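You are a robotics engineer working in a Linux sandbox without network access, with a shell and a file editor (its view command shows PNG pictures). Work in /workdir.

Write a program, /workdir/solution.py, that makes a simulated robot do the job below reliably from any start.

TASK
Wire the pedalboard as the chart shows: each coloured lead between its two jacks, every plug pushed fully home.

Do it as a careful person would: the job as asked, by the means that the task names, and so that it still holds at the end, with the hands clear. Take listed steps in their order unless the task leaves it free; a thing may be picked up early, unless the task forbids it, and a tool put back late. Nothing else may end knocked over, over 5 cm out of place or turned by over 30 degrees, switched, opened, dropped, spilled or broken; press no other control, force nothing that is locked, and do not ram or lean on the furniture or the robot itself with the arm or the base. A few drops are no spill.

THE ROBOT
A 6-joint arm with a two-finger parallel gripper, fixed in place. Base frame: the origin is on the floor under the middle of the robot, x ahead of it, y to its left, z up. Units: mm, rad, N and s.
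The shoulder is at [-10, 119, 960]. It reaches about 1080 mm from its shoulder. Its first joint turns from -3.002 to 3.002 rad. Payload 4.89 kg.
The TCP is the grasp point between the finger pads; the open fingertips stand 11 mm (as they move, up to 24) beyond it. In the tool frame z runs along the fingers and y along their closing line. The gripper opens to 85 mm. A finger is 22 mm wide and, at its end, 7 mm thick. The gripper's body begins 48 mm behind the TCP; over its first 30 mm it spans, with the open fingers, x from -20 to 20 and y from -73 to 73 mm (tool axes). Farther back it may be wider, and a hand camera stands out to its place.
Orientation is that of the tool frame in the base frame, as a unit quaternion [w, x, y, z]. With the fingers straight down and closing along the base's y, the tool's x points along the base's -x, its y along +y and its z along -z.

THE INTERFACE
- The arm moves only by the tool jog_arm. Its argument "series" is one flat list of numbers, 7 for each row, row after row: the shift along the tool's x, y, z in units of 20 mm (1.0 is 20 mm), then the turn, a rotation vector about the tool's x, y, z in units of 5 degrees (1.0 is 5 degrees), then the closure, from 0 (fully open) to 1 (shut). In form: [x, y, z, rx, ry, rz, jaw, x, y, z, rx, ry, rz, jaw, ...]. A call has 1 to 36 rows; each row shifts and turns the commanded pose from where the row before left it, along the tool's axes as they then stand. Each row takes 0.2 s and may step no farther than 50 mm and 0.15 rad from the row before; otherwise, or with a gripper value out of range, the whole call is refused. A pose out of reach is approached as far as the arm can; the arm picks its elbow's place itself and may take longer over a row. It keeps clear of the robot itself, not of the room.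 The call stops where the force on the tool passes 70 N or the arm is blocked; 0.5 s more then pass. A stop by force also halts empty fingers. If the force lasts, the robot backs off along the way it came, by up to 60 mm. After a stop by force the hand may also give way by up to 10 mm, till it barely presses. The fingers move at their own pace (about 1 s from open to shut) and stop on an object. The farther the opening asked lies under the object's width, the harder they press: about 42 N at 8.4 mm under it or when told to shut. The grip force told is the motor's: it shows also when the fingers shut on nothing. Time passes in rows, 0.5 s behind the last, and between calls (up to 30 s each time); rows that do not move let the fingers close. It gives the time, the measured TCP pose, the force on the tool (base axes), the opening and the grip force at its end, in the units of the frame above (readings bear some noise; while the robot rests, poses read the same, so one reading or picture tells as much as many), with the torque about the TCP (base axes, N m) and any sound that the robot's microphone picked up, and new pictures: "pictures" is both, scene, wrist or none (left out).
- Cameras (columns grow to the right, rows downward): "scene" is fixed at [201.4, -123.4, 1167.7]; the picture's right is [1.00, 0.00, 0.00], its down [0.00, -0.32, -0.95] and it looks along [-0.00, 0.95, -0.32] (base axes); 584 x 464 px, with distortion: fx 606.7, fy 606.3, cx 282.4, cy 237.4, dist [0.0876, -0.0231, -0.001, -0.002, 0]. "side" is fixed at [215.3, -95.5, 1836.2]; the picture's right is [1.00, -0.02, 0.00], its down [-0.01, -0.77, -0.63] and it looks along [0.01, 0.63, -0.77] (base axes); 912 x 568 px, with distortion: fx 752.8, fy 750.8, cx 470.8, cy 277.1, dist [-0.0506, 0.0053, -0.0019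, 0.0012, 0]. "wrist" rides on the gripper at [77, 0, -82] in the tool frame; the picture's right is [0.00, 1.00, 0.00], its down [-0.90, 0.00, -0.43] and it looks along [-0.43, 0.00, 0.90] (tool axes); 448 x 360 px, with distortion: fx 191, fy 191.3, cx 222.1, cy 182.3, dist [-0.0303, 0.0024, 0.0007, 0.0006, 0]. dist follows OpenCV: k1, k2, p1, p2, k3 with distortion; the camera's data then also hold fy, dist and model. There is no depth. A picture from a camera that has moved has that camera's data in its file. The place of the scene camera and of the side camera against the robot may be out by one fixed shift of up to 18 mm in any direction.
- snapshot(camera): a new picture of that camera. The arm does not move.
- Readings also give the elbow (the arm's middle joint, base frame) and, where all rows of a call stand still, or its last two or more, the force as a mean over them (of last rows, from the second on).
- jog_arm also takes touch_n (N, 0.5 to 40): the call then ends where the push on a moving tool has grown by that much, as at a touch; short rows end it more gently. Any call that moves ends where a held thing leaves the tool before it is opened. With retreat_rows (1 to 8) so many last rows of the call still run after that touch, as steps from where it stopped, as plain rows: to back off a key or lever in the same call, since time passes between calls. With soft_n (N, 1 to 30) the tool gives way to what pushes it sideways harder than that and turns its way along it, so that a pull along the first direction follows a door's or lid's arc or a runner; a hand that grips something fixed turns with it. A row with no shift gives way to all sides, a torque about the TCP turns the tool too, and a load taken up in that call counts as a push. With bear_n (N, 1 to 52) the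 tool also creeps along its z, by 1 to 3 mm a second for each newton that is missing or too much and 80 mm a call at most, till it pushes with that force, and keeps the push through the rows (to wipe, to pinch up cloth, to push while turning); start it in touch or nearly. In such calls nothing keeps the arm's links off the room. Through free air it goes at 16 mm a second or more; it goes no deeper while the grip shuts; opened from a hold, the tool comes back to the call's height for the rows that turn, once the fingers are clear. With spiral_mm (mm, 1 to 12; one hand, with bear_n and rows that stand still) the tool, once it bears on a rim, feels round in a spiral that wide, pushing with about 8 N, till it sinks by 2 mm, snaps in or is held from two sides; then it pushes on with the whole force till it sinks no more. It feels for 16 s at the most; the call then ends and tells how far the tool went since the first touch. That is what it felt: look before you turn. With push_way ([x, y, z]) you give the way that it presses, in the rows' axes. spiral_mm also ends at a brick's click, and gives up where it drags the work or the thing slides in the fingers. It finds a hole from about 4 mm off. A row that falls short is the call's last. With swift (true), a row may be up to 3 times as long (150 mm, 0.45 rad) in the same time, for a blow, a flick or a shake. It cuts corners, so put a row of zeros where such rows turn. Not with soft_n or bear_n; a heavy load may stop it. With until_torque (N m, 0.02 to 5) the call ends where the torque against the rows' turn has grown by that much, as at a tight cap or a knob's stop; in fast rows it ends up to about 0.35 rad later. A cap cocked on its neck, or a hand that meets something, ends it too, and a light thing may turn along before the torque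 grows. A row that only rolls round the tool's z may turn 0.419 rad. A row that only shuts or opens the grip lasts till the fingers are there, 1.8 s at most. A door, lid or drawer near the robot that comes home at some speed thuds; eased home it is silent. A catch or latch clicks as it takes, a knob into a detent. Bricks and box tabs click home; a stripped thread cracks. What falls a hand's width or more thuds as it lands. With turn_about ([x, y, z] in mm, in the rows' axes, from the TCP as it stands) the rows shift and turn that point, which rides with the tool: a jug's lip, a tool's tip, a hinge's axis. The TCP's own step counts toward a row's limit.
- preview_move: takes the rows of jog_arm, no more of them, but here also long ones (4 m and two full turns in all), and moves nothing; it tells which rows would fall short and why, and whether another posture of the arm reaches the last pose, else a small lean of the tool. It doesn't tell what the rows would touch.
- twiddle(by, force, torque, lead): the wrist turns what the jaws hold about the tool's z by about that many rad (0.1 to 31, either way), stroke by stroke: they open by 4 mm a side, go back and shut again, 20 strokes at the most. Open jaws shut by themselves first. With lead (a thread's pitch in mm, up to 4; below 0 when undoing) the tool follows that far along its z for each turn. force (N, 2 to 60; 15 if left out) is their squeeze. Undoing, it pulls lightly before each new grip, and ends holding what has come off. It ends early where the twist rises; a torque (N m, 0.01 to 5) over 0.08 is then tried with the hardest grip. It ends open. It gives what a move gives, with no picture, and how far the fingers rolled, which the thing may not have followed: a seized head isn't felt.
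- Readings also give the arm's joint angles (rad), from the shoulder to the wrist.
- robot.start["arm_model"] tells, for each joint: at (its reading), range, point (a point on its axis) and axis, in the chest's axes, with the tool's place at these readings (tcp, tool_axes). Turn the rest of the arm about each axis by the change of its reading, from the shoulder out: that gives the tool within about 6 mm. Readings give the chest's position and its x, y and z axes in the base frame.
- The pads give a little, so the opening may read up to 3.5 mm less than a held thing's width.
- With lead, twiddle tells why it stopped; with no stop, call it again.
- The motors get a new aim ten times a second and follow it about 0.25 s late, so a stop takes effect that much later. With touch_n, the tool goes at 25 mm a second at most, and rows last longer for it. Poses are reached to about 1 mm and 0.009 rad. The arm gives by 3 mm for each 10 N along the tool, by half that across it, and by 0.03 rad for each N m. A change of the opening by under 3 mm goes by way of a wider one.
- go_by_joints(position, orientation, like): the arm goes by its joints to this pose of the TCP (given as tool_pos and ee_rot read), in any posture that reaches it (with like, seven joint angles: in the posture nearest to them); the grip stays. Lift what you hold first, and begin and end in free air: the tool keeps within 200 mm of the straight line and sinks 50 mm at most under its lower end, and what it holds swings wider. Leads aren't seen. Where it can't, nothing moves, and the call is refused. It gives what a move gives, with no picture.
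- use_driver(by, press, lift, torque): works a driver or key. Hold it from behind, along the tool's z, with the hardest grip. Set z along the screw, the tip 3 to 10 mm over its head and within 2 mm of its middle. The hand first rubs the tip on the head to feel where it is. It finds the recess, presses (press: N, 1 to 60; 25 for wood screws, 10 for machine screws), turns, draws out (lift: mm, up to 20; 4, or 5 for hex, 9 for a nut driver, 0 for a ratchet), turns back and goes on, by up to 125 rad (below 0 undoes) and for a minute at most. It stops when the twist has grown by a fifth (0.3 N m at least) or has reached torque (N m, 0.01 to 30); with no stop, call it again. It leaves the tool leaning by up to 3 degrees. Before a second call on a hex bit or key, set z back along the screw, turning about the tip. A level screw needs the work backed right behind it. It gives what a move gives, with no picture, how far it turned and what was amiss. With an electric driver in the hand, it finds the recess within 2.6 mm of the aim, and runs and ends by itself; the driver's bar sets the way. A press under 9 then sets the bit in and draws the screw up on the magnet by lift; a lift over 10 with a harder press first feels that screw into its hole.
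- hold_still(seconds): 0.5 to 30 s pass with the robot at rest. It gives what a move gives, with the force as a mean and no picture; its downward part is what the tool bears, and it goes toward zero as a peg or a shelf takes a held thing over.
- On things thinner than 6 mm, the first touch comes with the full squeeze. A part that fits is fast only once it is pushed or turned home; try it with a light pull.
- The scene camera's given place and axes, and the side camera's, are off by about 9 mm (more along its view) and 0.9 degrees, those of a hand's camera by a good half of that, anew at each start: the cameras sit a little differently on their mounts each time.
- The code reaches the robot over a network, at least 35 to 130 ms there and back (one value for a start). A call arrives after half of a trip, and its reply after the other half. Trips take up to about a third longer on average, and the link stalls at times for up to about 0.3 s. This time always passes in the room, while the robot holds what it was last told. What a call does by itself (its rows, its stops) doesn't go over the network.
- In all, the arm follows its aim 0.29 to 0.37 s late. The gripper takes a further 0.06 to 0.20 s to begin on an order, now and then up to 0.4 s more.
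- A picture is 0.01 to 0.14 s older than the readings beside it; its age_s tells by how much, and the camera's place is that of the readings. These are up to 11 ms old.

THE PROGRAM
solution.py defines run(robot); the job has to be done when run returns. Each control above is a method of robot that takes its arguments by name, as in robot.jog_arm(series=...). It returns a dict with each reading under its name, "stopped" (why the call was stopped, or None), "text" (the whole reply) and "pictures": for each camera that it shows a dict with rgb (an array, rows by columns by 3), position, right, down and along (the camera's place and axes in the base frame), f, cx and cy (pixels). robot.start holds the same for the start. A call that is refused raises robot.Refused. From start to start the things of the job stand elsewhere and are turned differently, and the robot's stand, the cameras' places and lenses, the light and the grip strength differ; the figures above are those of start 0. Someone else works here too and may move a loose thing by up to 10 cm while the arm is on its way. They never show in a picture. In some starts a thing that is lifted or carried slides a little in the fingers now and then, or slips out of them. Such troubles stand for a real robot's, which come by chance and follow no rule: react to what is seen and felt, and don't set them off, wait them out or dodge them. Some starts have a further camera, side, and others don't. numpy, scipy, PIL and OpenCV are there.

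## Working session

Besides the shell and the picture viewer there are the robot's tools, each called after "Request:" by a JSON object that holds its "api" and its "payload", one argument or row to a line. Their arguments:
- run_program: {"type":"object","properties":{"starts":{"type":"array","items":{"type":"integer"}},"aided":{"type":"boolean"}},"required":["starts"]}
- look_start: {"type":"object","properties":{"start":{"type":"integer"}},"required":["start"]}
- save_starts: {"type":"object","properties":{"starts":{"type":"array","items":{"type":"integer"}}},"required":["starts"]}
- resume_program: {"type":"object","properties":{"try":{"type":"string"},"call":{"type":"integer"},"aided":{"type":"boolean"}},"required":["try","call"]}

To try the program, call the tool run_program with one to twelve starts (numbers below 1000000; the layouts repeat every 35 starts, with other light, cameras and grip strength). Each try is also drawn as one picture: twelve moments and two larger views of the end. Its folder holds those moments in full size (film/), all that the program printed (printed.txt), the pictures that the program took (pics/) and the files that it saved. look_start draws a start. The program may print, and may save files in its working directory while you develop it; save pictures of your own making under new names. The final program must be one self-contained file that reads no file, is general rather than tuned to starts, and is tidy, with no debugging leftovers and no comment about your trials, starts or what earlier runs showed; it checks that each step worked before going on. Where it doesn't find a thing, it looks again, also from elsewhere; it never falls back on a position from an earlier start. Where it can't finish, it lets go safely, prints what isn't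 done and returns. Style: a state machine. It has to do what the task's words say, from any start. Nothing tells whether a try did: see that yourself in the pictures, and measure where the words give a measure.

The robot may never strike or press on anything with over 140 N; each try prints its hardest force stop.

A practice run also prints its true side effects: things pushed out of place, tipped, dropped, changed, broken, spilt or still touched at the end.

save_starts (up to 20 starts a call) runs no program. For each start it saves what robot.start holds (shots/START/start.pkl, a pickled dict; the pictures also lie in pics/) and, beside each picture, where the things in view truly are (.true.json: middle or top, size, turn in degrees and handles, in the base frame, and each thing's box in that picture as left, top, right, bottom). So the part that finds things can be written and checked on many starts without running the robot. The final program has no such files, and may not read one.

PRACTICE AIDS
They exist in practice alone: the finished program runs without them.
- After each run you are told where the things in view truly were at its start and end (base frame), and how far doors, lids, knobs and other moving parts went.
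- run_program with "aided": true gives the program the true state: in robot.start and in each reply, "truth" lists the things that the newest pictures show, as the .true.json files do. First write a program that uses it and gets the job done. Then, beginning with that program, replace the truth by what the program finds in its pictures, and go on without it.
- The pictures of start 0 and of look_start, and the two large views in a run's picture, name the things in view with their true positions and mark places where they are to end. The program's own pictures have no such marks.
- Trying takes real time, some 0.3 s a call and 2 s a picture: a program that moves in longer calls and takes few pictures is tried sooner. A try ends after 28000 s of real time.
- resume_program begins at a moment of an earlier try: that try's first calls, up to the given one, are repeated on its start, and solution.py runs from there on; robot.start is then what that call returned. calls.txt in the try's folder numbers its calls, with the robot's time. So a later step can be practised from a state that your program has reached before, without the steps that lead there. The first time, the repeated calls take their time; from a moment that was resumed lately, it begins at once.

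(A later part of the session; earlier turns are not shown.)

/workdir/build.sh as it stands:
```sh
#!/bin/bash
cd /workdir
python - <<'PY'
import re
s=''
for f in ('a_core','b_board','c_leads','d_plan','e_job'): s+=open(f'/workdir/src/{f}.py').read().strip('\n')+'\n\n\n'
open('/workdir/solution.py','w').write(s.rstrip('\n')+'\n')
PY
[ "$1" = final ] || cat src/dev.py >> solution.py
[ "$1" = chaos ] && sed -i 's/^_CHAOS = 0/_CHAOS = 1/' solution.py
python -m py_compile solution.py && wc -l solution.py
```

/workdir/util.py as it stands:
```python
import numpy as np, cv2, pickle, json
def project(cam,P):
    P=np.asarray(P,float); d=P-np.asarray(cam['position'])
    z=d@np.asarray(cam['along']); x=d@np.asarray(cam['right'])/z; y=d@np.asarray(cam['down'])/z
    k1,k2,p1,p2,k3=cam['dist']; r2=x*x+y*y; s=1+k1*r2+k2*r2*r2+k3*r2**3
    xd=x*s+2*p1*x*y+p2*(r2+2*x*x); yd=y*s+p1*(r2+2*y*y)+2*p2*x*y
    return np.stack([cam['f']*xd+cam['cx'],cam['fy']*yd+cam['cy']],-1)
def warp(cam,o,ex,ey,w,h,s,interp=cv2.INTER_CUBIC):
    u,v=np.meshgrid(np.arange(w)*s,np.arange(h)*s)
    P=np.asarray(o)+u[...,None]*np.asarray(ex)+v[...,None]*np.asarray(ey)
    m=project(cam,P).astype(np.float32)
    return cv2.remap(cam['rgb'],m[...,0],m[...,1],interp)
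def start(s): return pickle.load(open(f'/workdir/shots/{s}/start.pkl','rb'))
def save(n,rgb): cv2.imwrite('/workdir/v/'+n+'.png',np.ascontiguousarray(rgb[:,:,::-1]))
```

```bash
cd /workdir && cat src/a_core.py && cat src/dev.py && cat t10.py
```

```text
"""Wires the pedalboard: every lead between the two jacks that the chart gives it.

Lengths are in mm, angles in rad, forces in N, places in the robot's base frame unless said otherwise.
"""
from collections import Counter
from dataclasses import dataclass, replace
from enum import Enum, auto

import cv2
import numpy as np
from scipy import ndimage
from scipy.optimize import least_squares
from scipy.spatial.transform import Rotation

UP = np.array([0.0, 0.0, 1.0])
FULL_OPENING = 85.0
deg = np.radians


# ---------------------------------------------------------------------------------------------- the things

@dataclass(frozen=True)
class Make:
    """A kind of plug: a metal pin, a coloured handle and a black strain relief, in a row."""
    pin: float
    pin_radius: float
    radius: float
    ring: float                 # outer radius of the ring around a jack that takes it
    handle: float = 26.0
    relief: float = 10.0
    relief_radius: float = 3.2


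PATCH = Make(pin=30.0, pin_radius=3.2, radius=7.0, ring=8.0)
POWER = Make(pin=10.0, pin_radius=2.75, radius=5.5, ring=5.7)

# Board frame: the origin is the jack POWER 2; x runs right along the row of jacks, y into the devices, z up.
JACKS = {
    "DRIVE IN": (-157.0, PATCH), "DRIVE 9V": (-121.0, POWER), "DRIVE OUT": (-85.0, PATCH),
    "POWER 1": (-32.0, POWER), "POWER 2": (0.0, POWER), "POWER 3": (32.0, POWER),
    "ECHO IN": (85.0, PATCH), "ECHO 9V": (121.0, POWER), "ECHO OUT": (157.0, PATCH),
    "AMP IN": (226.0, PATCH), "AMP LINE": (282.0, PATCH),
}
CHART = {
    "yellow": ("DRIVE 9V", "POWER 1"),
    "white": ("POWER 3", "ECHO 9V"),
    "blue": ("ECHO OUT", "AMP IN"),
    "red": ("DRIVE OUT", "ECHO IN"),
}
MAKES = {colour: JACKS[ends[0]][1] for colour, ends in CHART.items()}
LEAD_AT = {jack: colour for colour, ends in CHART.items() for jack in ends}
JACK_HEIGHT = 42.0                                  # over the table
PEDAL_MIDDLES = np.array([[-121.0, 42.0, 4.0], [121.0, 42.0, 4.0]])     # DRIVE (orange), ECHO (purple)


# ---------------------------------------------------------------------------------------------- geometry

def turn(vector):
    return Rotation.from_rotvec(vector).as_matrix()


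def level(heading):
    return np.array([np.cos(heading), np.sin(heading), 0.0])


def wrap(angle):
    return (angle + np.pi) % (2 * np.pi) - np.pi


@dataclass(frozen=True)
class Pose:
    """A pose of the TCP. The fingers point down, leaning by tilt toward the heading, with the camera
    behind them; then the hand is rolled about the heading."""
    place: np.ndarray
    heading: float
    tilt: float = 0.0
    roll: float = 0.0

    @property
    def axes(self):
        ahead = level(self.heading)
        z = ahead * np.sin(self.tilt) - UP * np.cos(self.tilt)
        x = -ahead * np.cos(self.tilt) - UP * np.sin(self.tilt)
        return turn(ahead * self.roll) @ np.column_stack([x, np.cross(z, x), z])

    def shifted(self, by):
        return replace(self, place=self.place + by)

    def carrying(self, tool_point, to):
        """The same attitude, with a point of the tool frame at the given place."""
        return replace(self, place=to - self.axes @ tool_point)

    def toward(self, other, part):
        return Pose(*(a + (b - a) * part for a, b in zip(vars(self).values(), vars(other).values())))


@dataclass
class Board:
    origin: np.ndarray
    yaw: float

    @property
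    def axes(self):
        return turn(UP * self.yaw)

    @property
    def heading(self):
        """The way in which the plugs go in."""
        return self.yaw + np.pi / 2

    @property
    def table(self):
        return self.origin[2] - JACK_HEIGHT

    def to_base(self, points):
        return self.origin + np.asarray(points, float) @ self.axes.T

    def from_base(self, points):
        return (np.asarray(points, float) - self.origin) @ self.axes

    def jack(self, name):
        return self.to_base([JACKS[name][0], 0.0, 0.0])


class View:
    """A picture with its camera. The mount (shift, then turn, in the camera's axes) corrects its given pose."""

    def __init__(self, picture, mount=np.zeros(6)):
        self.picture = picture
        self.rgb = np.asarray(picture["rgb"])
        given = np.column_stack([picture["right"], picture["down"], picture["along"]])
        self.place = np.asarray(picture["position"], float) + given @ mount[:3]
        self.axes = given @ turn(mount[3:])
        self.lens = np.array([[picture["f"], 0, picture["cx"]],
                              [0, picture.get("fy", picture["f"]), picture["cy"]], [0, 0, 1]])
        self.dist = np.array(picture.get("dist", np.zeros(5)), float)
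        self.free = np.ones(self.rgb.shape[:2], np.float32)

    def mask_gripper(self, place, axes, opening):
        """Marks the pixels that the gripper takes up."""
        for side in (-1, 1):
            corners = [[[way * half, side * y, z] for y in (inner, outer) for way in (-1, 1)]
                       for z, inner, outer, half in finger_sections(opening)]
            pixels = self.project(place + np.array(corners) @ axes.T).round().astype(np.int32)
            for near, far in zip(pixels, pixels[1:]):
                cv2.fillConvexPoly(self.free, cv2.convexHull(np.vstack([near, far])), 0.0)
        self.free = cv2.erode(self.free, np.ones((3, 3)))

    def project(self, points):
        seen = (np.asarray(points, float) - self.place) @ self.axes
        depth = np.maximum(seen[..., 2], 1.0)
        x, y = np.clip(seen[..., 0] / depth, -2, 2), np.clip(seen[..., 1] / depth, -2, 2)
        k1, k2, p1, p2, k3 = self.dist
        r2 = x * x + y * y
        scale = 1 + r2 * (k1 + r2 * (k2 + r2 * k3))
        x, y = (x * scale + 2 * p1 * x * y + p2 * (r2 + 2 * x * x),
                y * scale + 2 * p2 * x * y + p1 * (r2 + 2 * y * y))
        return np.stack([x, y], -1) * np.diag(self.lens)[:2] + self.lens[:2, 2]

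    def rays(self, pixels):
        flat = cv2.undistortPoints(np.float64(pixels).reshape(-1, 1, 2), self.lens, self.dist).reshape(-1, 2)
        return np.column_stack([flat, np.ones(len(flat))]) @ self.axes.T

    def sample(self, image, points, smooth=cv2.INTER_LINEAR):
        """The image's values at points in space; zero where they fall outside the picture."""
        pixels = self.project(points).astype(np.float32)
        count = pixels.size // 2
        padded = np.resize(pixels, (count // 1024 + 1, 1024, 2))
        values = cv2.remap(image, padded, None, smooth)
        return values.reshape(-1, *image.shape[2:])[:count].reshape(pixels.shape[:-1] + image.shape[2:])

    def pixel_size(self, points):
        return (np.asarray(points) - self.place) @ self.axes[:, 2] / self.lens[0, 0]


def grid(centre, across, along, half_across, half_along, step):
    """Points of a plane; columns run across and rows along."""
    a, b = np.meshgrid(np.arange(-round(half_across / step), round(half_across / step) + 1) * step,
                       np.arange(-round(half_along / step), round(half_along / step) + 1) * step)
    return centre + a[..., None] * across + b[..., None] * along


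# ---------------------------------------------------------------------------------------------- the arm

class Kinematics:
    """Tells which poses the arm reaches in the posture that it starts in."""

    def __init__(self, start):
        model, chest = start["arm_model"], np.array(start["chest position"])
        used = [i for i, axis in enumerate(model["axis"]) if np.any(axis)]
        self.zero = np.array(model["at"])[used]
        self.limits = np.array(model["range"])[used]
        self.points = np.array(model["point"])[used] + chest
        self.spins = np.array(model["axis"])[used]
        self.spins /= np.linalg.norm(self.spins, axis=1, keepdims=True)
        self.tcp = np.array(model["tcp"]) + chest
        self.tool = np.array(model["tool_axes"]).T
        self.heading = np.arctan2(-self.tool[1, 0], -self.tool[0, 0])

    def bearing(self, place):
        return np.arctan2(place[1] - self.points[0, 1], place[0] - self.points[0, 0])

    def forward(self, joints):
        axes, shift, points, spins = np.eye(3), np.zeros(3), [], []
        for point, spin, step in zip(self.points, self.spins, turn(self.spins * (joints - self.zero)[:, None])):
            points.append(axes @ point + shift)
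            spins.append(axes @ spin)
            shift, axes = shift + axes @ (point - step @ point), axes @ step
        return axes @ self.tcp + shift, axes @ self.tool, np.array(points), np.array(spins)

    def solve(self, pose):
        swing = wrap(self.bearing(pose.place) - self.bearing(self.tcp))
        joints = self.zero + [swing, 0.4, -0.2, 0.2, 0, swing - (pose.heading - self.heading)]
        goal = pose.axes
        for _ in range(30):
            place, axes, points, spins = self.forward(joints)
            miss = np.r_[pose.place - place, 300 * Rotation.from_matrix(goal @ axes.T).as_rotvec()]
            if np.linalg.norm(miss) < 0.2:
                return joints, points
            slopes = np.vstack([np.cross(spins, place - points).T, 300 * spins.T])
            step = slopes.T @ np.linalg.solve(slopes @ slopes.T + 25 * np.eye(6), miss)
            joints = joints + step * min(1.0, 0.4 / np.abs(step).max())
            joints[2] = max(joints[2], 0.1)
        return None, None

    def reaches(self, pose, table):
        """True if the pose leaves room to the joints' ends, a bent elbow and the wrist well over the table."""
        joints, points = self.solve(pose)
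        return (joints is not None and joints[2] > 0.33 and abs(np.sin(joints[4])) > 0.25
                and np.all(joints > self.limits[:, 0] + 0.08) and np.all(joints < self.limits[:, 1] - 0.08)
                and points[3:, 2].min() > table + 90)


def finger_sections(opening):
    """The gripper's right half in the tool frame, from the fingertip back: z, inner y, outer y, half of x."""
    gap, tip = opening / 2, 24.3 - 13.3 * (opening / FULL_OPENING) ** 2.6
    return np.array([[tip, gap, gap + 7.5, 11], [tip - 8, gap, gap + 8, 11], [tip - 14, gap, gap + 14, 11],
                     [tip - 38, gap, gap + 17, 12], [tip - 52, gap * 0.9, gap + 32, 19],
                     [-48, 0, max(58, gap + 32), 20], [-78, 0, 73, 20]])


class Hand:
    """Moves the gripper by poses of the base frame, and takes its pictures."""

    def __init__(self, robot):
        self.robot = robot
        self.reply = robot.start
        self.mount = np.zeros(6)
        self.closure = 0.0
        self.aim, self.aim_axes = self.place, self.axes
        self.pose = Pose(self.place, np.arctan2(-self.axes[1, 0], -self.axes[0, 0]))
        self.sounds = ""
        camera = View(robot.start["pictures"]["wrist"])
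        self.camera_offset = (camera.place - self.place) @ camera.axes

    @property
    def place(self):
        return np.array(self.reply["tool_pos"], float)

    @property
    def axes(self):
        w, x, y, z = self.reply["ee_rot"]
        return Rotation.from_quat([x, y, z, w]).as_matrix()

    @property
    def force(self):
        return np.array(self.reply["wrist_force"], float)

    @property
    def opening(self):
        return self.reply["opening"]

    def follow(self, waypoints, **options):
        """Runs through (place, axes) waypoints, one to a row. False if a touch or a block ended it."""
        for first in range(0, len(waypoints), 36):
            stretch, series = [(self.aim, self.aim_axes)] + waypoints[first:first + 36], []
            for (place, axes), (next_place, next_axes) in zip(stretch, stretch[1:]):
                spin = Rotation.from_matrix(axes.T @ next_axes).as_rotvec()
                series += [*((next_place - place) @ axes / 20), *(spin / deg(5)), self.closure]
            self.reply = self.robot.jog_arm(series=[round(float(x), 6) for x in series], **options)
            self.aim, self.aim_axes = stretch[-1]
            self.sounds += " ".join(line for line in self.reply["text"].splitlines() if "heard" in line)
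            if self.reply["stopped"] or "now the measured one" in self.reply["text"]:
                self.aim, self.aim_axes = self.place, self.axes
                self.pose = replace(self.pose, place=self.place)
                return False
        return True

    def go(self, goal, step=35.0, rest=0, **options):
        """A straight move, of step mm a row at the most, with so many rows of rest at its end."""
        start = replace(self.pose, place=self.aim)
        swing = abs(goal.heading - start.heading) + abs(goal.tilt - start.tilt) + abs(goal.roll - start.roll)
        rows = int(max(1, np.ceil(np.linalg.norm(goal.place - start.place) / step), np.ceil(swing / 0.12)))
        poses = [start.toward(goal, (i + 1) / rows) for i in range(rows)] + [goal] * rest
        self.pose = goal
        if self.follow([(pose.place, pose.axes) for pose in poses], **options):
            return True
        self.pose = replace(min([start] + poses, key=lambda pose: np.abs(pose.axes - self.axes).sum()),
                            place=self.place)
        return False

    def shift(self, by, step=35.0, rest=0, **options):
        """A straight move without a turn."""
        rows = int(max(1, np.ceil(np.linalg.norm(by) / step)))
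        places = [self.aim + by * min(1, (i + 1) / rows) for i in range(rows + rest)]
        self.pose = self.pose.shifted(by)
        return self.follow([(place, self.aim_axes) for place in places], **options)

    def settle(self, place, tolerance, free=np.zeros(3)):
        """Corrects the hand's place by its readings until it is within the tolerance, but for a free direction."""
        for _ in range(4):
            miss = place - self.place
            miss -= free * (miss @ free)
            if np.abs(miss).max() < tolerance:
                break
            self.shift(miss)

    def grip(self, opening):
        self.closure = float(np.clip(1 - opening / FULL_OPENING, 0, 1))
        self.follow([(self.aim, self.aim_axes)] * 3)

    def look(self):
        """A picture of the hand's camera, whose place is reckoned from that of the TCP."""
        picture = self.robot.snapshot(camera="wrist")["pictures"]["wrist"]
        view = View({**picture, "position": self.place + View(picture).axes @ self.camera_offset}, self.mount)
        view.mask_gripper(self.place, self.axes, self.opening)
        return view




# ------------------------------------------------------------------ development wrapper
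import pickle as _pickle, time as _time, traceback as _tb
class _Rec:
    def __init__(s, robot):
        s._r = robot; s.start = robot.start; s.Refused = robot.Refused; s.log = [('start', {}, robot.start, None)]; s.tag = None
    def __getattr__(s, name):
        f = getattr(s._r, name)
        def g(**kw):
            r = f(**kw); s.log.append((name, kw, r, s.tag)); return r
        return g
_T = []
def _p(job, p):
    b = job.board.from_base(p.middle)
    return f"{p.colour[0]}({b[0]:.0f},{b[1]:.0f},{b[2]+42:.0f},h{np.degrees(wrap(p.heading-job.board.heading)):.0f},p{np.degrees(p.pitch):.0f})"
def _wrapstate(name):
    f = getattr(Job, name)
    def g(job):
        rec = job.robot; rec.tag = name; n0 = len(rec.log)
        nxt = f(job); h = job.hand; m = job.move; t = ''
        if name == 'survey' and job.planner: rec.log.append(('note', dict(board=(job.board.origin, job.board.yaw), mount=h.mount), {}, None))
        if name == 'scan': t = ' '.join(_p(job, p) for c in job.loose for p in job.loose[c]) + ' ' + ' '.join(f'{k[0]}{k.split()[1][0]}={v:.1f}' for k, v in job.gaps.items() if v is not None)
        if name in ('choose', 'approach') and m: t = f"{_p(job, m.plug)} -> {m.jack or job.board.from_base(m.front).round()} tilt {np.degrees(m.hold.tilt):.0f} about {m.hold.about:.0f} roll {np.degrees(m.roll):.0f} open {m.opening} cost {m.cost:.0f}" + (f' slide {(m.slide @ job.board.axes).round()[:2]}' if m.slide is not None and m.slide.any() else '')
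        if name == 'grasp': t = f"open {h.opening} grip {h.reply['grip_force']} dfront {(job.hold.front - m.hold.front).round(1) if job.hold else None}"
        if name in ('lift', 'carry', 'enter', 'press') and job.hold: t = f"tip {job.tip().round(1)} F {(h.force @ job.board.axes).round(1)} open {h.opening} calls {len(rec.log)-n0} {h.sounds if name == 'press' else ''}"
        rec.log.append(('note', dict(state=name, next=nxt.name, text=t, hold=job.hold and vars(job.hold), jack=m and m.jack, plug=m and vars(m.plug)), {}, None))
        _T.append(f"[{sum(1 for e in rec.log[1:] if e[0] != 'note')}] {name}>{nxt.name.lower()} {t}")
        return nxt
    setattr(Job, name, g)
_CHAOS = 0
_rng = np.random.default_rng()
def _chaos(name):
    f = getattr(Job, name)
    def g(job):
        h, m, u = job.hand, job.move, _rng.random(); way = level(job.board.heading)
        if u < 0.2 * _CHAOS:
            front = m.front - way * (m.plug.make.pin + 14) * (name == 'carry'); front = np.r_[front[:2], job.board.table + CARRY_HEIGHT]
            k = _rng.random(); h.go(h.pose.toward(job.hold.pose(front, job.board.heading, m.roll), k), step=20)
            h.grip(2 * m.plug.make.radius + 5); h.grip(0); _T.append(f'   CHAOS drop {k:.1f}')
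        elif u < 0.45 * _CHAOS and name == 'carry':
            d = _rng.normal(0, [2.5, 0, 2.5]); t = _rng.normal(0, deg(5))
            job.hold = replace(job.hold, front=job.hold.front + d, tilt=job.hold.tilt + t); _T.append(f'   CHAOS slide {d.round(1)} {np.degrees(t):.0f}')
        return f(job)
    setattr(Job, name, g)
if _CHAOS: _chaos('carry'); _chaos('lay')
for _s in State:
    if hasattr(Job, _s.name.lower()): _wrapstate(_s.name.lower())
_run = run
def run(robot):
    rec = _Rec(robot); _T.clear()
    try: _run(rec)
    except Exception: _T.append(_tb.format_exc()); print(_T[-1][-700:])
    _pickle.dump(rec.log, open('log.pkl', 'wb')); open('trace.txt', 'w').write('\n'.join(_T) + '\n')
    print('moves', sum('choose>approach' in t for t in _T), 'snaps', sum('snap' in t for t in _T))
from lib import *
import sys
from multiprocessing import Pool
def one(run):
    L,Bk=blocks(run); out=run
    S=[b for b in Bk if b['state']=='scan']
    pick=[S[0]]+[b for b in S if 'P1=' in b['note']['text'] and 'P3=' not in b['note']['text']][:1]
    for b in pick:
        job=replay(run,b['n']); job.home_gaps={j:g for j,g in job.gaps.items() if g is not None}; job.choose(); m=job.move; B=job.board
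        out+=f" | {m.plug.colour} {B.from_base(m.plug.middle)[:2].round()} -> {m.jack or B.from_base(m.front)[:2].round()} c{m.cost:.0f}"
    return out
if __name__=='__main__':
    with Pool(2) as P:
        for s in P.imap(one,sorted(r for r in os.listdir('runs') if any(r.startswith(a) for a in sys.argv[1:]))): print(s)
```

```bash
cd /workdir && cat src/b_board.py src/c_leads.py src/d_plan.py
```

```text
# ---------------------------------------------------------------------------------------------- finding the board

def largest_blob(mask):
    """The middle of the mask's largest patch, or None."""
    mask = cv2.morphologyEx(mask.astype(np.uint8), cv2.MORPH_OPEN, np.ones((3, 3)))
    mask = cv2.morphologyEx(mask, cv2.MORPH_CLOSE, np.ones((5, 5)))
    outlines = cv2.findContours(mask, cv2.RETR_EXTERNAL, cv2.CHAIN_APPROX_SIMPLE)[0]
    if not outlines:
        return None
    moments = cv2.moments(cv2.convexHull(max(outlines, key=cv2.contourArea)))
    return np.array([moments["m10"], moments["m01"]]) / moments["m00"] if moments["m00"] > 250 else None


def sight_board(view):
    """The board's rough pose, from the orange and the purple pedal, which stand level at a known distance."""
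    hue, saturation, value = cv2.split(cv2.cvtColor(cv2.GaussianBlur(view.rgb, (0, 0), 1), cv2.COLOR_RGB2HSV))
    pixels = [largest_blob((hue >= 7) & (hue <= 16) & (saturation > 195) & (value > 60)),
              largest_blob((hue >= 125) & (hue <= 162) & (saturation > 90) & (value > 25))]
    if pixels[0] is None or pixels[1] is None:
        return None
    rays = view.rays(pixels)
    if rays[:, 2].max() > -0.1:
        return None
    rays /= -rays[:, 2:]
    span = rays[1] - rays[0]
    pedals = view.place + rays * np.ptp(PEDAL_MIDDLES[:, 0]) / np.linalg.norm(span)
    yaw = np.arctan2(span[1], span[0])
    return Board(pedals.mean(0) - turn(UP * yaw) @ PEDAL_MIDDLES.mean(0), yaw)


def ring_scores(view, board, make, middle, half_width, half_height, step):
    """How much each point of a stretch of the devices' front looks like a jack: a dark hole in a pale ring."""
    reach = make.ring - 0.7
    spot = np.linalg.norm(grid(np.zeros(3), np.eye(3)[0], np.eye(3)[1], reach, reach, step), axis=-1)
    pattern = np.clip((spot - make.pin_radius - 0.3) / 1.6 + 0.5, 0, 1).astype(np.float32)
    inside = (spot <= reach).astype(np.float32)
    pattern = (pattern - np.average(pattern, weights=inside)) * inside
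    pale = view.rgb.min(axis=2).astype(np.float32)
    rim = len(spot) // 2 * step
    front = view.sample(pale, grid(board.to_base(middle), board.axes[:, 0], UP, half_width + rim,
                                   half_height + rim, step), smooth=cv2.INTER_CUBIC)
    match, total, squares = (cv2.matchTemplate(image, kernel, cv2.TM_CCORR) for image, kernel in
                             ((front, pattern), (front, inside), (front * front, inside)))
    spread = np.maximum(squares - total * total / inside.sum(), 0) + 9 * inside.sum()
    return match / np.sqrt(spread * (pattern ** 2).sum())


def align_board(view, board):
    """Searches near a rough pose of the board for the one in which the row of jacks fits the picture."""
    best, found = 0.0, None
    for swing in deg(np.arange(-6, 6.1, 2)):
        for depth in np.arange(-30, 31, 6.0):
            trial = Board(board.to_base([0, depth, 0]), board.yaw + swing)
            scores = {make: np.maximum(ring_scores(view, trial, make, [60, 0, 0], 270, 45, 1.0), 0) ** 2
                      for make in (PATCH, POWER)}
            scores = {make: cv2.dilate(score, np.ones((3, 3))) for make, score in scores.items()}
            total = sum(scores[make][:, round(x) + 170:round(x) + 251] for x, make in JACKS.values())
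            row, column = np.unravel_index(total.argmax(), total.shape)
            if total.max() > best:
                best, found = total.max(), Board(trial.to_base([column - 40, 0, row - 45]), trial.yaw)
    return found if best > 3.0 else None


def find_jacks(view, board, slack):
    """The pixel of each jack that shows plainly within slack mm of where it is expected."""
    step, found = 0.25, {}
    for name, (x, make) in JACKS.items():
        scores = ring_scores(view, board, make, [x, 0, 0], slack, slack, step)
        row, column = np.unravel_index(scores.argmax(), scores.shape)
        if scores.max() < 0.8 or min(row, column) == 0 or max(row, column) == len(scores) - 1:
            continue
        offset = [(i + (line[0] - line[2]) / (2 * (line[0] - 2 * line[1] + line[2]))) * step - slack
                  for i, line in ((column, scores[row, column - 1:column + 2]), (row, scores[row - 1:row + 2, column]))]
        found[name] = view.project(board.to_base([x + offset[0], 0, offset[1]]))
    return found


def calibrate(sightings, board, mount):
    """Fits the board's pose and the camera's mount to (picture, jack pixels) pairs. Gives both, and the
    usual misfit in pixels."""
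    def misfits(x):
        trial = Board(x[:3], x[3])
        return np.concatenate([(View(picture, x[4:]).project([trial.jack(name) for name in jacks])
                                - list(jacks.values())).ravel() for picture, jacks in sightings if jacks])

    def residuals(x):
        return np.r_[misfits(x) / 0.25, x[4:7] / 6.0, x[7:] / deg(0.7)]

    x = least_squares(residuals, np.r_[board.origin, board.yaw, mount], loss="soft_l1",
                      x_scale=[1, 1, 1, 0.005, 1, 1, 1, 0.005, 0.005, 0.005]).x
    return Board(x[:3], x[3]), x[4:], np.median(np.abs(misfits(x)))


# ---------------------------------------------------------------------------------------------- finding the leads

def ramp(values, zero, one):
    return np.clip((values - zero) / (one - zero), 0, 1)


class Sight:
    """A view with maps, from 0 to 1, of each lead's colour and of black. Colours are judged against the table's."""

    def __init__(self, view, board):
        self.view = view
        red, green, blue = cv2.split(np.log(cv2.GaussianBlur(view.rgb.astype(np.float32), (0, 0), 0.6) + 4))
        spots = grid(board.to_base([50, -140, -JACK_HEIGHT]), board.axes[:, 0], board.axes[:, 1], 330, 110, 4)
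        table = view.sample(cv2.merge([red - green, blue - green, green, view.free]), spots)
        table = np.median(table[table[..., 3] > 0.99], axis=0)
        warm, cool = red - green - table[0], blue - green - table[1]
        around = np.log(cv2.medianBlur(view.rgb[..., 1].copy(), 51).astype(np.float32) + 4)
        light = green - np.clip(around, table[2] - 0.5, table[2] + 0.3)
        bluish = ramp(cool - 2 * warm, 0.8, 1.5) * ramp(warm, -0.15, -0.3)
        self.maps = {
            "red": ramp(warm, 0.15, 0.6) * ramp(cool, -0.55, -0.3) * ramp(cool, 0.8, 0.55),
            "blue": bluish,
            "yellow": ramp(cool, -0.2, -0.65) * ramp(warm, 0.25, 0.12) * ramp(light, -1.1, -0.7),
            "white": ramp(cool - warm, 0.2, 0.42) * ramp(light, -0.45, -0.1) * (1 - cv2.dilate(bluish, np.ones((3, 3)))),
        }
        self.black = ramp(light, -0.5, -1.0) * ramp(warm, 0.3, 0.1)

    def others(self, colour):
        return sum(tint for name, tint in self.maps.items() if name != colour)


@dataclass(frozen=True)
class Plug:
    colour: str
    front: np.ndarray           # the middle of the handle's front face
    heading: float              # where the pin points
    pitch: float = 0.0          # by how much it points up

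    @property
    def make(self):
        return MAKES[self.colour]

    @property
    def way(self):
        return level(self.heading) * np.cos(self.pitch) + UP * np.sin(self.pitch)

    @property
    def middle(self):
        return self.front - self.way * self.make.handle / 2

    def distance(self, points):
        """Of points from the axis, between the pin's tip and the first stretch of cable."""
        along = np.clip((points - self.front) @ self.way, -50, self.make.pin)
        return np.linalg.norm(points - self.front - np.outer(along, self.way), axis=1)

    def changed(self, by):
        """The plug moved along, to the left and up, then turned and pitched about its handle's middle."""
        turned = replace(self, heading=self.heading + by[3], pitch=self.pitch + by[4])
        middle = self.middle + by[0] * self.way + by[1] * level(self.heading + np.pi / 2) + by[2] * UP
        return replace(turned, front=middle + turned.way * self.make.handle / 2)


class Likeness:
    """Compares drawings of a plug with the pixels around the place where it is thought to be."""

    def __init__(self, plug, sights, ahead=4):
        parts = []
        for sight in sights:
            view, mask = sight.view, np.zeros(sight.black.shape, np.uint8)
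            ends = view.project([plug.front + ahead * plug.way, plug.front - 34 * plug.way]).round().astype(int)
            size = view.pixel_size(plug.middle)
            if size > 0.2 and view.sample(view.free, plug.middle) > 0.5:
                cv2.line(mask, tuple(ends[0]), tuple(ends[1]), 1, round(2 * (plug.make.radius + 4) / size))
                rows, columns = np.nonzero(mask * view.free)
                rays = view.rays(np.column_stack([columns, rows]))
                parts.append(np.column_stack([
                    np.tile(view.place, (len(rows), 1)), rays / np.linalg.norm(rays, axis=1, keepdims=True),
                    np.full(len(rows), size), sight.maps[plug.colour][rows, columns], sight.black[rows, columns],
                    sight.others(plug.colour)[rows, columns]]))
        self.views = len(parts)
        data = np.vstack(parts) if parts else np.zeros((0, 10))
        self.eyes, self.rays = data[:, :3], data[:, 3:6]
        self.size, self.colour, self.black, other = data[:, 6:].T
        self.weight = 1 - ramp(other, 0.5, 0.9)         # another lead may hide the plug

    def draw(self, plug):
        """How much of each pixel shows the handle, the relief, and things of uncertain look (pin and cable)."""
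        make, offset = plug.make, self.eyes - plug.front
        cosine = self.rays @ plug.way
        sine = np.sqrt(np.maximum(1 - cosine ** 2, 1e-3))
        aside = np.abs(np.sum(offset * np.cross(self.rays, plug.way), axis=1)) / sine
        along = (offset @ plug.way - cosine * np.sum(offset * self.rays, axis=1)) / sine ** 2

        def cylinder(rear, front, radius):
            bulge = np.abs(cosine) * np.sqrt(np.maximum(radius ** 2 - aside ** 2, 0))
            inside = np.minimum(radius - aside, np.minimum(along - rear, front - along) * sine + bulge)
            return np.clip(0.5 + inside / (2 * self.size), 0, 1)

        rear = -make.handle - make.relief
        handle, pin = cylinder(-make.handle, 0, make.radius), cylinder(0, make.pin, make.pin_radius + 0.5)
        relief, cable = cylinder(rear, -make.handle, make.relief_radius), cylinder(rear - 20, rear, 3.5)
        behind = cosine > 0
        return (handle * np.where(behind, 1 - relief, 1), relief * np.where(behind, 1, 1 - handle),
                np.maximum(pin * np.where(behind, 1 - handle, 1), cable * np.where(behind, 1, 1 - relief)))

    def misfits(self, plug):
        handle, relief, unsure = self.draw(plug)
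        return np.r_[self.weight * (self.colour - handle) * (1 - unsure),
                     self.weight * 0.7 * (relief * (1 - self.black) + handle * self.black)]

    def fit(self, plug, free=(0, 1, 2, 3, 4)):
        """The best pose near the given one, where only these of Plug.changed's five values are free."""
        steps = np.diag([1, 1, 1, 0.06, 0.06])[list(free)]
        x = least_squares(lambda x: self.misfits(plug.changed((x - 1) @ steps)), np.ones(len(free)),
                          loss="soft_l1", f_scale=0.3, diff_step=0.05, max_nfev=15).x
        return plug.changed((x - 1) @ steps)

    def overlap(self, plug):
        """From 0 to 1: how well the handle and the patch of its colour cover each other."""
        handle, _, unsure = self.draw(plug)
        colour = self.colour * (1 - unsure)
        return self.weight @ np.minimum(handle, colour) / max(self.weight @ np.maximum(handle, colour), 1)

    def blackness(self, plug):
        relief = self.draw(plug)[1] * self.weight
        return relief @ self.black / max(relief.sum(), 1)


def fit_plug(plug, sights, table):
    """The pose near the given one that fits the pictures best, and a score from 0 to 1, which is low unless
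    a black relief and a cable follow the handle. A plug that may as well lie flat is taken to do so."""
    for _ in range(2):
        likeness = Likeness(plug, sights)
        if likeness.views < 2:
            return plug, 0.0
        plug = likeness.fit(plug)
    flat = likeness.fit(plug.changed([0, 0, table + plug.make.radius - plug.middle[2], 0, -plug.pitch]), (0, 1, 3))
    if likeness.overlap(flat) > likeness.overlap(plug) - 0.025 or plug.middle[2] < flat.middle[2] - 0.5:
        plug = flat
    cable = plug.front - np.outer([39, 42], plug.way)
    seen = sum(sight.view.sample(sight.view.free, cable).sum() for sight in sights)
    follows = sum(sight.view.sample(sight.maps[plug.colour] * sight.view.free, cable).sum() for sight in sights)
    return plug, likeness.overlap(plug) * ramp(likeness.blackness(plug), -0.1, 0.4) * ramp(follows / max(seen, 1), 0, 0.4)


def lead_clouds(sights, board):
    """For each colour, the points over the table that the pictures agree to be part of that lead."""
    floor = grid(board.to_base([35, -156, -JACK_HEIGHT]), board.axes[:, 0], board.axes[:, 1], 365, 144, 2.0)
    space = floor + np.arange(2, 81, 2)[:, None, None, None] * UP
    points, kept = space.reshape(-1, 3), np.arange(space.size // 3)
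    for sight in sights:
        bare = sum(sight.maps.values()) + sight.black < 0.3
        kept = kept[sight.view.sample(sight.view.free * bare, points[kept]) < 0.7]
    seen = sum(sight.view.sample(sight.view.free, points[kept]) for sight in sights)
    shares = np.array([sum(sight.view.sample(sight.maps[colour] * sight.view.free, points[kept]) for sight in sights)
                       for colour in CHART]) / np.maximum(seen, 1)
    low = points[kept, 2] < board.table + 21
    sure = (seen > np.where(low, 1.5, 2.5)) & (shares.max(axis=0) > 0.45)
    kept, colours = kept[sure], shares.argmax(axis=0)[sure]

    # A small patch that floats by itself is a chance overlap of different things.
    filled = np.zeros(space.shape[:3], bool)
    filled.flat[kept] = True
    patches, _ = ndimage.label(ndimage.maximum_filter(filled, 3))
    real = np.array([False] + [box[0].start < 3 or max(side.stop - side.start for side in box) > 25
                               for box in ndimage.find_objects(patches)])[patches.flat[kept]]
    bulky = ndimage.maximum_filter(ndimage.uniform_filter(np.float32(filled), (11, 11, 19)) > 0.7, 41).flat[kept]
    clouds = {colour: points[kept[real & ~bulky & (colours == i)]] for i, colour in enumerate(CHART)}
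    return {**clouds, "other things": points[kept[bulky]]}


def guess_plug(colour, middle, sights):
    """The pose of a handle near this place in which a relief and a cable follow it best."""
    poses = [Plug(colour, middle, heading, pitch) for heading in deg(np.arange(0, 360, 10))
             for pitch in deg([-60, -40, -20, 0, 20])]
    poses = [replace(plug, front=middle + plug.way * ahead) for plug in poses for ahead in (7, 10, 13, 16, 19)]
    stops = np.array([-3, -9, -17, -23, -41, -44, -30, -32, -34])
    points = np.array([plug.front + np.outer(stops, plug.way) for plug in poses])
    total = sum(sight.view.sample(sight.maps[colour], points[:, :6]).sum(axis=1)
                + sight.view.sample(sight.black, points[:, 6:]).sum(axis=1) for sight in sights)
    return poses[total.argmax()]


def find_plugs(colour, cloud, sights, table):
    """The plugs of this colour, the likeliest first, sought where its cloud is just as thick as a handle."""
    thickness, seen = 0, 0
    for sight in sights:
        view, own = sight.view, np.uint8(sight.maps[colour] > 0.5)
        hidden = cv2.dilate(np.uint8(sight.others(colour) > 0.5), np.ones((5, 5)))
        bridged = own | (hidden & cv2.morphologyEx(own, cv2.MORPH_CLOSE, np.ones((11, 11))))
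        depth = cv2.distanceTransform(bridged, cv2.DIST_L2, 5) - 0.5
        free = view.sample(view.free, cloud)
        thickness += free * np.minimum(view.sample(depth, cloud) * view.pixel_size(cloud) / MAKES[colour].radius, 1.2)
        seen += free
    thickness, found = thickness / np.maximum(seen, 1), []
    for _ in range(12):
        if len(cloud) == 0 or thickness.max() < 0.45:
            break
        near = np.linalg.norm(cloud - cloud[thickness.argmax()], axis=1) < 14
        middle = np.average(cloud[near], axis=0, weights=np.maximum(thickness[near] - 0.4, 0))
        plug, score = fit_plug(guess_plug(colour, middle, sights), sights, table)
        thickness[near] = 0
        if score > 0.3 and all(np.linalg.norm(plug.middle - other.middle) > 8 for other, _ in found):
            thickness[np.linalg.norm(cloud - plug.middle, axis=1) < 14] = 0
            found.append((plug, score))
    return [plug for plug, _ in sorted(found, key=lambda pair: -pair[1])]


def seat_gap(colour, jack, board, sights):
    """How far a plug of this colour stands out of the jack, told by its relief; None if it holds no such plug."""
    gaps = np.arange(-3, MAKES[colour].pin + 0.1, 0.25)
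    plugs = [Plug(colour, board.jack(jack) - gap * level(board.heading), board.heading) for gap in gaps]
    stops = np.r_[np.arange(-23, -16.9), np.arange(-35, -27.9), np.arange(-42, -36.9)]
    points = np.array([plug.front + np.outer(stops, plug.way) for plug in plugs])
    total = seen = 0
    for sight in sights:
        free = sight.view.sample(sight.view.free, points).min(axis=1)
        tint = sight.view.sample(sight.maps[colour], points)
        total += free * (tint[:, :7].mean(axis=1) + tint[:, 15:].mean(axis=1) - 2 * tint[:, 7:15].mean(axis=1)) / 2
        seen += free
    scores = total / np.maximum(seen, 1.5)
    if scores.max() < 0.35:
        return None
    plug = plugs[scores.argmax()].changed([-1.8, 0, 0, 0, 0])
    plug = Likeness(plug, sights, ahead=-18).fit(plug, (0, 1))
    return -board.from_base(plug.front)[1]
# ---------------------------------------------------------------------------------------------- planning

# What the hand keeps clear of, as boxes of the board frame: left, right, front, back, top.
FIXTURES = np.array([[-203, 343, -8, 130, -21], [-177, 177, 0, 130, 25], [-177, 177, 45, 130, 44],
                     [193, 315, 0, 130, 125], [-500, 500, 130, 500, 240], [412, 900, -900, 900, 900]], float)
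CABLE = 290.0
TILTS = deg([20, 26, 14, 32, 8, 38])        # of the hand against a plug, the best first
GRIP_BACK = 23.5            # from the handle's front to the fingertips' rear edge


@dataclass(frozen=True)
class Hold:
    """How a plug sits in the fingers."""
    front: np.ndarray           # of its handle, in the tool frame
    tilt: float                 # of the hand, when the plug is level
    about: float = 0.0          # the hand's heading less the plug's: none, or half a turn

    @classmethod
    def usual(cls, make, tilt, about=0.0):
        """The fingertips reach just short of the table that the plug lies on, behind the handle's front."""
        axes = Pose(np.zeros(3), about, tilt).axes
        middle = level(0) * (GRIP_BACK - 11 * np.cos(tilt) if about == 0 else make.handle / 2)
        return cls([0, 0, 24] + (middle + UP * (make.radius - 0.7 - 11 * abs(np.sin(tilt)))) @ axes, tilt, about)

    @property
    def way(self):
        return level(0) @ Pose(np.zeros(3), self.about, self.tilt).axes

    def pose(self, front, heading, roll=0.0, pitch=0.0):
        tilt = self.tilt + pitch * np.cos(self.about)
        return Pose(front, heading + self.about, tilt, roll).carrying(self.front, front)


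@dataclass(frozen=True)
class Move:
    """Takes a plug to a jack or, with no jack, lays it on the table."""
    plug: Plug
    hold: Hold
    grasp: Pose
    opening: float
    cost: float
    slide: np.ndarray | None    # along the table, out from under other leads; None for a plug that is in its jack
    jack: str | None = None
    front: np.ndarray | None = None         # where the handle's front is to be in the end
    roll: float = 0.0


def in_loop(colour, spot, margin):
    """True if this place of the board frame will be under the lead's loop, or within a margin of it."""
    left, right = (JACKS[name][0] for name in CHART[colour])
    half = (right - left) / 2
    bend = -36 - max(CABLE - np.pi * half, 0) / 2
    return np.hypot(spot[0] - left - half, min(spot[1] - bend, 0)) < half + margin


def spans(colour, other):
    """True if the first lead has to pass over the other one."""
    (left, right), (near, far) = ([JACKS[name][0] for name in CHART[c]] for c in (colour, other))
    return right - left > far - near and (left < near < right or left < far < right)


class Planner:
    """Finds grasps that the arm reaches and that keep the hand off the fixtures and the leads."""

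    def __init__(self, kinematics, board):
        self.kinematics, self.board = kinematics, board
        self.failed = []        # grasps that did not work

    def allows(self, pose, opening):
        sections = finger_sections(opening)
        z = np.linspace(sections[0, 0], sections[-1, 0], 24)
        outer, half = (np.interp(-z, -sections[:, 0], sections[:, i]) for i in (2, 3))
        ring = np.array([level(angle) for angle in np.arange(0, 6.28, 0.5)])
        hull = np.vstack([np.column_stack([a * half, b * outer, z]) for a in (-1, 1) for b in (-1, -0.5, 0.5, 1)]
                         + [ring * radius + centre for radius, centre in (
                             (40, [0, 0, -85]), (48, [0, 0, -150]), (62, [0, 0, -230]), (28, [77, 0, -78]))])
        x, y, z = self.board.from_base(pose.place + hull @ pose.axes.T).T[:, :, None]
        left, right, front, back, top = FIXTURES.T
        return (not np.any((x > left - 1) & (x < right + 1) & (y > front - 1) & (y < back) & (z < top + 1))
                and z.min() > -JACK_HEIGHT - 1 and self.kinematics.reaches(pose, self.board.table))

    @staticmethod
    def snags(pose, opening, clutter):
        """How many points of the clutter the gripper meets on its way down to the pose."""
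        sections = finger_sections(opening)
        met = np.zeros(len(clutter), bool)
        for height in np.arange(0, 70, 5):
            x, y, z = ((clutter - pose.place - UP * height) @ pose.axes).T
            inner, outer, half = (np.interp(-z, -sections[:, 0], sections[:, i]) for i in (1, 2, 3))
            met |= (z < sections[0, 0]) & (np.abs(x) < half) & (np.abs(y) < outer)
        return met.sum()

    @staticmethod
    def clutter(plug, clouds):
        """The points of the leads around a plug, without its own."""
        return np.vstack([cloud[(apart > plug.make.radius + 12 * (colour == plug.colour)) & (apart < 130)]
                          for colour, cloud in clouds.items() for apart in [plug.distance(cloud)]])

    def way_out(self, plug, clutter):
        """The slide along the table after which the plug can be lifted without another lead, and its cost."""
        ahead, left, options = level(plug.heading), level(plug.heading + np.pi / 2), []
        over = clutter[clutter[:, 2] > plug.middle[2] + 3]
        pose = Hold.usual(plug.make, TILTS[0]).pose(plug.front, plug.heading)
        for back in (0, 15, 30, 45):
            for side in (0, -15, 15, -30, 30):
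                slide = left * side - ahead * back
                offset = over - plug.front - slide
                covered = np.sum((np.abs(offset @ left) < plug.make.radius + 2) & (offset @ ahead > -45)
                                 & (offset @ ahead < plug.make.pin + 3))
                tip = self.board.from_base(plug.front + slide + ahead * plug.make.pin)
                if not slide.any() or -230 < tip[1] < -14:
                    options.append((2 * covered + self.snags(pose.shifted(slide + UP * 5), 2 * plug.make.radius, over)
                                    + np.linalg.norm(slide) / 5, slide))
        return min(options, key=lambda option: option[0])

    def grasps(self, plug, clouds, tilts, abouts=(0.0,)):
        """The ways to take a loose plug, the best first."""
        clutter, moves = self.clutter(plug, clouds), []
        hindrance, slide = self.way_out(plug, self.clutter(plug, {**clouds, plug.colour: np.zeros((0, 3))}))
        heading = self.board.heading + wrap(plug.heading - self.board.heading + 1.2) - 1.2
        for about in abouts:
            for rank, tilt in enumerate(tilts):
                hold = Hold.usual(plug.make, tilt, -about * np.sign(heading - self.board.heading + 1.2))
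                pose = hold.pose(plug.front, heading, pitch=plug.pitch)
                lowest = (pose.place + np.array([[-11, 0, 24], [11, 0, 24]]) @ pose.axes.T)[:, 2].min()
                pose = pose.shifted(UP * max(self.board.table + 0.7 - lowest, 0))
                for spare in (11, 6):
                    opening = 2 * plug.make.radius + spare
                    failed = sum(15 + 25 * (move.opening == opening) + 25 * (move.hold.tilt == tilt)
                                 for move in self.failed if np.linalg.norm(move.plug.front - plug.front) < 6)
                    cost = self.snags(pose, opening, clutter) + hindrance + failed + 3 * rank + 11 - spare + 5 * about
                    moves.append(Move(plug, hold, pose, opening, cost, slide))
        return (move for move in sorted(moves, key=lambda move: move.cost)
                if all(self.allows(move.grasp.shifted(by), move.opening) for by in (0, slide + UP * 5, UP * 70)))

    def rolls(self, hold, jack, opening):
        """The rolls of the hand with which it can set a plug in this jack."""
        for roll in deg([0, -10, -20]):
            home = hold.pose(self.board.jack(jack), self.board.heading, roll)
            if self.allows(home, opening) and self.allows(home.shifted(UP * 60), opening):
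                yield roll

    def plugging(self, plug, jack, clouds):
        """The best move of a loose plug into the jack, or None."""
        return next((replace(move, jack=jack, front=self.board.jack(jack), roll=roll)
                     for move in self.grasps(plug, clouds, TILTS)
                     for roll in self.rolls(move.hold, jack, move.opening)), None)

    def seating(self, plug, jack, clouds):
        """The best move to push on a plug that is partly in the jack, or None."""
        clutter, opening, moves = self.clutter(plug, clouds), 2 * plug.make.radius + 9, []
        for rank, tilt in enumerate(TILTS):
            hold = Hold.usual(plug.make, tilt)
            for roll in self.rolls(hold, jack, opening):
                pose = hold.pose(plug.front, self.board.heading, roll)
                cost = self.snags(pose, opening, clutter) + 3 * rank + 50 * abs(roll)
                moves.append(Move(plug, hold, pose, opening, cost, None, jack, self.board.jack(jack), roll))
        return min(moves, key=lambda move: move.cost, default=None)

    def free_spots(self, colour, wish, clouds, loops):
        """Places for a handle's front on the table, those first that are clear and near the wished one
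        (board frame). The loops that the named leads have when wired count as taken."""
        points = {name: self.board.from_base(cloud) for name, cloud in clouds.items()}
        spots = []
        for x in np.arange(-260, 321, 10.0):
            for y in np.arange(-180, -64, 15.0):
                crowd = {name: np.sum((np.abs(p[:, 0] - x) < 24) & (p[:, 1] < y + 35) & (p[:, 1] > y - 50))
                         for name, p in points.items()}
                cost = (np.hypot(x - wish[0], y - wish[1]) + sum(crowd.values()) - 0.98 * crowd[colour]
                        + 300 * any(in_loop(name, (x, y - 13), 35) for name in loops))
                spots.append((cost, self.board.to_base([x, y, MAKES[colour].radius - JACK_HEIGHT])))
        return [spot for _, spot in sorted(spots, key=lambda pair: pair[0])[:12]]

    def laying(self, plug, spots, clouds):
        """The best move of a loose plug to one of the spots, where it points at the board, or None."""
        return next((replace(move, front=spot)
                     for move in self.grasps(plug, clouds, deg([20, 10, 30, 0, 40, -15, -30]), (0.0, np.pi))
                     for spot in spots if self.allows(move.hold.pose(spot, self.board.heading), move.opening)), None)
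```

```bash
cd /workdir && cat lib.py && python - <<'E'
import re
s=open('t10.py').read()
s=s.replace("""        out+=f" | {m.plug.colour}""","""        if m is None: out+=' | none'; continue
        out+=f" | {m.plug.colour}""")
open('t10.py','w').write(s)
E
./build.sh; export OMP_NUM_THREADS=1 OPENBLAS_NUM_THREADS=1; time timeout 550 python t10.py 010 012 013
```

```text
import pickle, numpy as np, cv2, os
src='\n'.join(open('/workdir/src/'+f).read() for f in sorted(os.listdir('/workdir/src')) if f[0] in 'abcde' and f[1]=='_')
exec(compile(src,'solution','exec'),globals())
from util import save
np.set_printoptions(suppress=True,linewidth=160,precision=2)
def load(run): return pickle.load(open(f'/workdir/runs/{run}/log.pkl','rb'))
def pictures(L):
    """(index, tag, corrected picture, last reading, truth)"""
    p0=L[0][2]['pictures']['wrist']; ax=lambda p:np.column_stack([p['right'],p['down'],p['along']])
    off=ax(p0).T@(np.array(p0['position'])-L[0][2]['tool_pos']); out=[]; last=L[0][2]
    for i,(m,kw,r,t) in enumerate(L):
        if 'tool_pos' in r: last=r
        if m=='snapshot' and 'wrist' in r['pictures']:
            p=dict(r['pictures']['wrist']); p['position']=np.array(last['tool_pos'])+ax(p)@off
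            out.append((i,t,p,last,r.get('truth')))
    return out
def note(L):
    n=[kw for m,kw,r,t in L if m=='note' and 'board' in kw][-1]; return Board(*n['board']),n['mount']
def scanviews(run,tag='scan'):
    L=load(run); B,m=note(L); P=[x for x in pictures(L) if x[1]==tag]
    T={}
    for x in P:
        for t in x[4] or []:
            if t['name'].endswith('plug'): T[(t['name'],tuple(t['centre']))]=t
    return B,[mkview(x,m) for x in P],list(T.values())
S7=[1,3,7,10,12,15,16,21,29,34]
def ortho(v,B,img=None,z=4,step=1.0):
    return v.sample(v.rgb if img is None else img,grid(B.to_base([50,-120,z-42]),B.axes[:,0],-B.axes[:,1],330,140,step))

def toolaxes(l):
    w,x,y,z=l['ee_rot']; return Rotation.from_quat([x,y,z,w]).as_matrix()
def mkview(x,m):
    v=View(x[2],m); l=x[3]; v.mask_gripper(np.array(l['tool_pos']),toolaxes(l),l['opening']); return v
def trueplug(p,B,near=None):
    c=p['name'].split()[0]; m=MAKES[c]; h0=B.heading if near is None else near
    h=h0+wrap(2*(deg(p['yaw']+90)-h0))/2
    return Plug(c,np.array(p['centre'])+level(h)*(3 if m is PATCH else 13),h)
COL={'red':(255,0,0),'blue':(40,110,255),'yellow':(255,230,0),'white':(255,255,255)}
def drawcloud(C,B,s=2):
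    im=np.zeros((380*s,740*s,3),np.uint8)
    for c,p in C.items():
        q=B.from_base(p); q=q[np.argsort(q[:,2])]
        for x,y,z in q:
            col=tuple(int(k*min(1,0.35+(z+42)/20)) for k in COL[c])
            cv2.rectangle(im,(int((x+330)*s),int(-y*s)),(int((x+332)*s)-1,int((-y+2)*s)-1),col,-1)
            cv2.rectangle(im,(int((x+330)*s),int((375-z-42)*s)),(int((x+332)*s)-1,int((377-z-42)*s)-1),col,-1)
    return im
def blocks(run):
    """[(state, note, [pictures], call number)]"""
    L=load(run); P={x[0]:x for x in pictures(L)}; out=[]; cur=[]; calls=[]; n=0
    for i,(m,kw,r,t) in enumerate(L):
        if m not in('note','start'): n+=1; calls.append((m,kw,r))
        if i in P: cur.append(P[i])
        if m=='note' and 'state' in kw: out.append(dict(state=kw['state'],note=kw,pics=cur,n=n,calls=calls)); cur=[]; calls=[]
    return L,out
def at(run,n,state=None):
    L,Bk=blocks(run); B,m=note(L)
    b=[b for b in Bk if b['n']==n and (b['pics'] or state) and (state is None or b['state']==state)][0]
    return B,[mkview(x,m) for x in b['pics']],b
def bright(im,g=1.45): return np.clip(im*g,0,255).astype(np.uint8)
def montage(ims,cols,name='a'):
    h=max(i.shape[0] for i in ims); w=max(i.shape[1] for i in ims)
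    ims=[np.pad(i,((0,h-i.shape[0]),(0,w-i.shape[1]),(0,0))) for i in ims]; ims+=[ims[0]*0]*(-len(ims)%cols)
    save(name,np.vstack([np.hstack(ims[k:k+cols]) for k in range(0,len(ims),cols)]))
import types
def replay(run,n):
    L=load(run); B,V,b=at(run,n)
    job=Job(types.SimpleNamespace(start=L[0][2])); job.board=B; job.planner=Planner(job.kinematics,B)
    job.sights=[Sight(v,B) for v in V]; job.take_stock(); return job
1253 solution.py
010_start16 | red [-152. -113.] -> [-240. -105.] c3 | white [ 75. -80.] -> POWER 3 c0
010_start2 | red [-164.  -73.] -> [-240.  -75.] c0 | white [  79. -143.] -> POWER 3 c0
010_start3 | white [  45. -118.] -> [ 150. -120.] c23 | none
010_start7 | red [-209. -100.] -> [-250.  -90.] c3 | white [ 95. -65.] -> POWER 3 c0
012_start36 | red [-138. -137.] -> [-240. -120.] c0 | blue [ 255. -167.] -> [ 310. -120.] c1
012_start40 | red [-182. -124.] -> [-240. -105.] c0 | white [  49. -149.] -> POWER 3 c0
012_start41 | red [-145.  -77.] -> [-240.  -75.] c0 | blue [ 168. -174.] -> [ 240. -120.] c0
012_start43 | red [-173.  -68.] -> [-240.  -75.] c0 | white [ 67. -37.] -> POWER 3 c0
012_start44 | red [-134.  -67.] -> [-240.  -75.] c0 | white [104. -97.] -> POWER 3 c0
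012_start45 | red [-213.  -89.] -> [-240.  -75.] c0 | blue [ 230. -154.] -> [ 300. -120.] c0
012_start46 | red [-140.  -61.] -> [-240.  -75.] c0 | white [ 81. -51.] -> ECHO 9V c0
012_start47 | red [-140. -114.] -> [-240. -105.] c0 | white [  89. -131.] -> POWER 3 c0
013_start48 | red [-162. -122.] -> [-240. -105.] c0 | blue [ 162. -182.] -> [ 260. -120.] c28
013_start49 | red [-212.  -61.] -> [-250.  -90.] c62 | white [ 61. -87.] -> POWER 3 c0
013_start50 | red [-176. -111.] -> [-250. -105.] c0 | white [118. -66.] -> POWER 3 c0
013_start52 | red [-148. -164.] -> [-240. -120.] c3 | white [ 84. -61.] -> POWER 3 c0
013_start53 | red [-173. -122.] -> [-240. -105.] c0 | white [ 90. -53.] -> ECHO 9V c0
013_start54 | red [-147.  -95.] -> [-240.  -75.] c0 | white [  76. -134.] -> POWER 3 c0
013_start55 | red [-157. -112.] -> [-240. -105.] c0 | white [112. -40.] -> POWER 3 c0
013_start56 | white [ 107. -144.] -> [ 210. -120.] c0 | white [  48. -138.] -> POWER 3 c0
real	1m24.789s
user	2m30.532s
sys	0m9.940s
```

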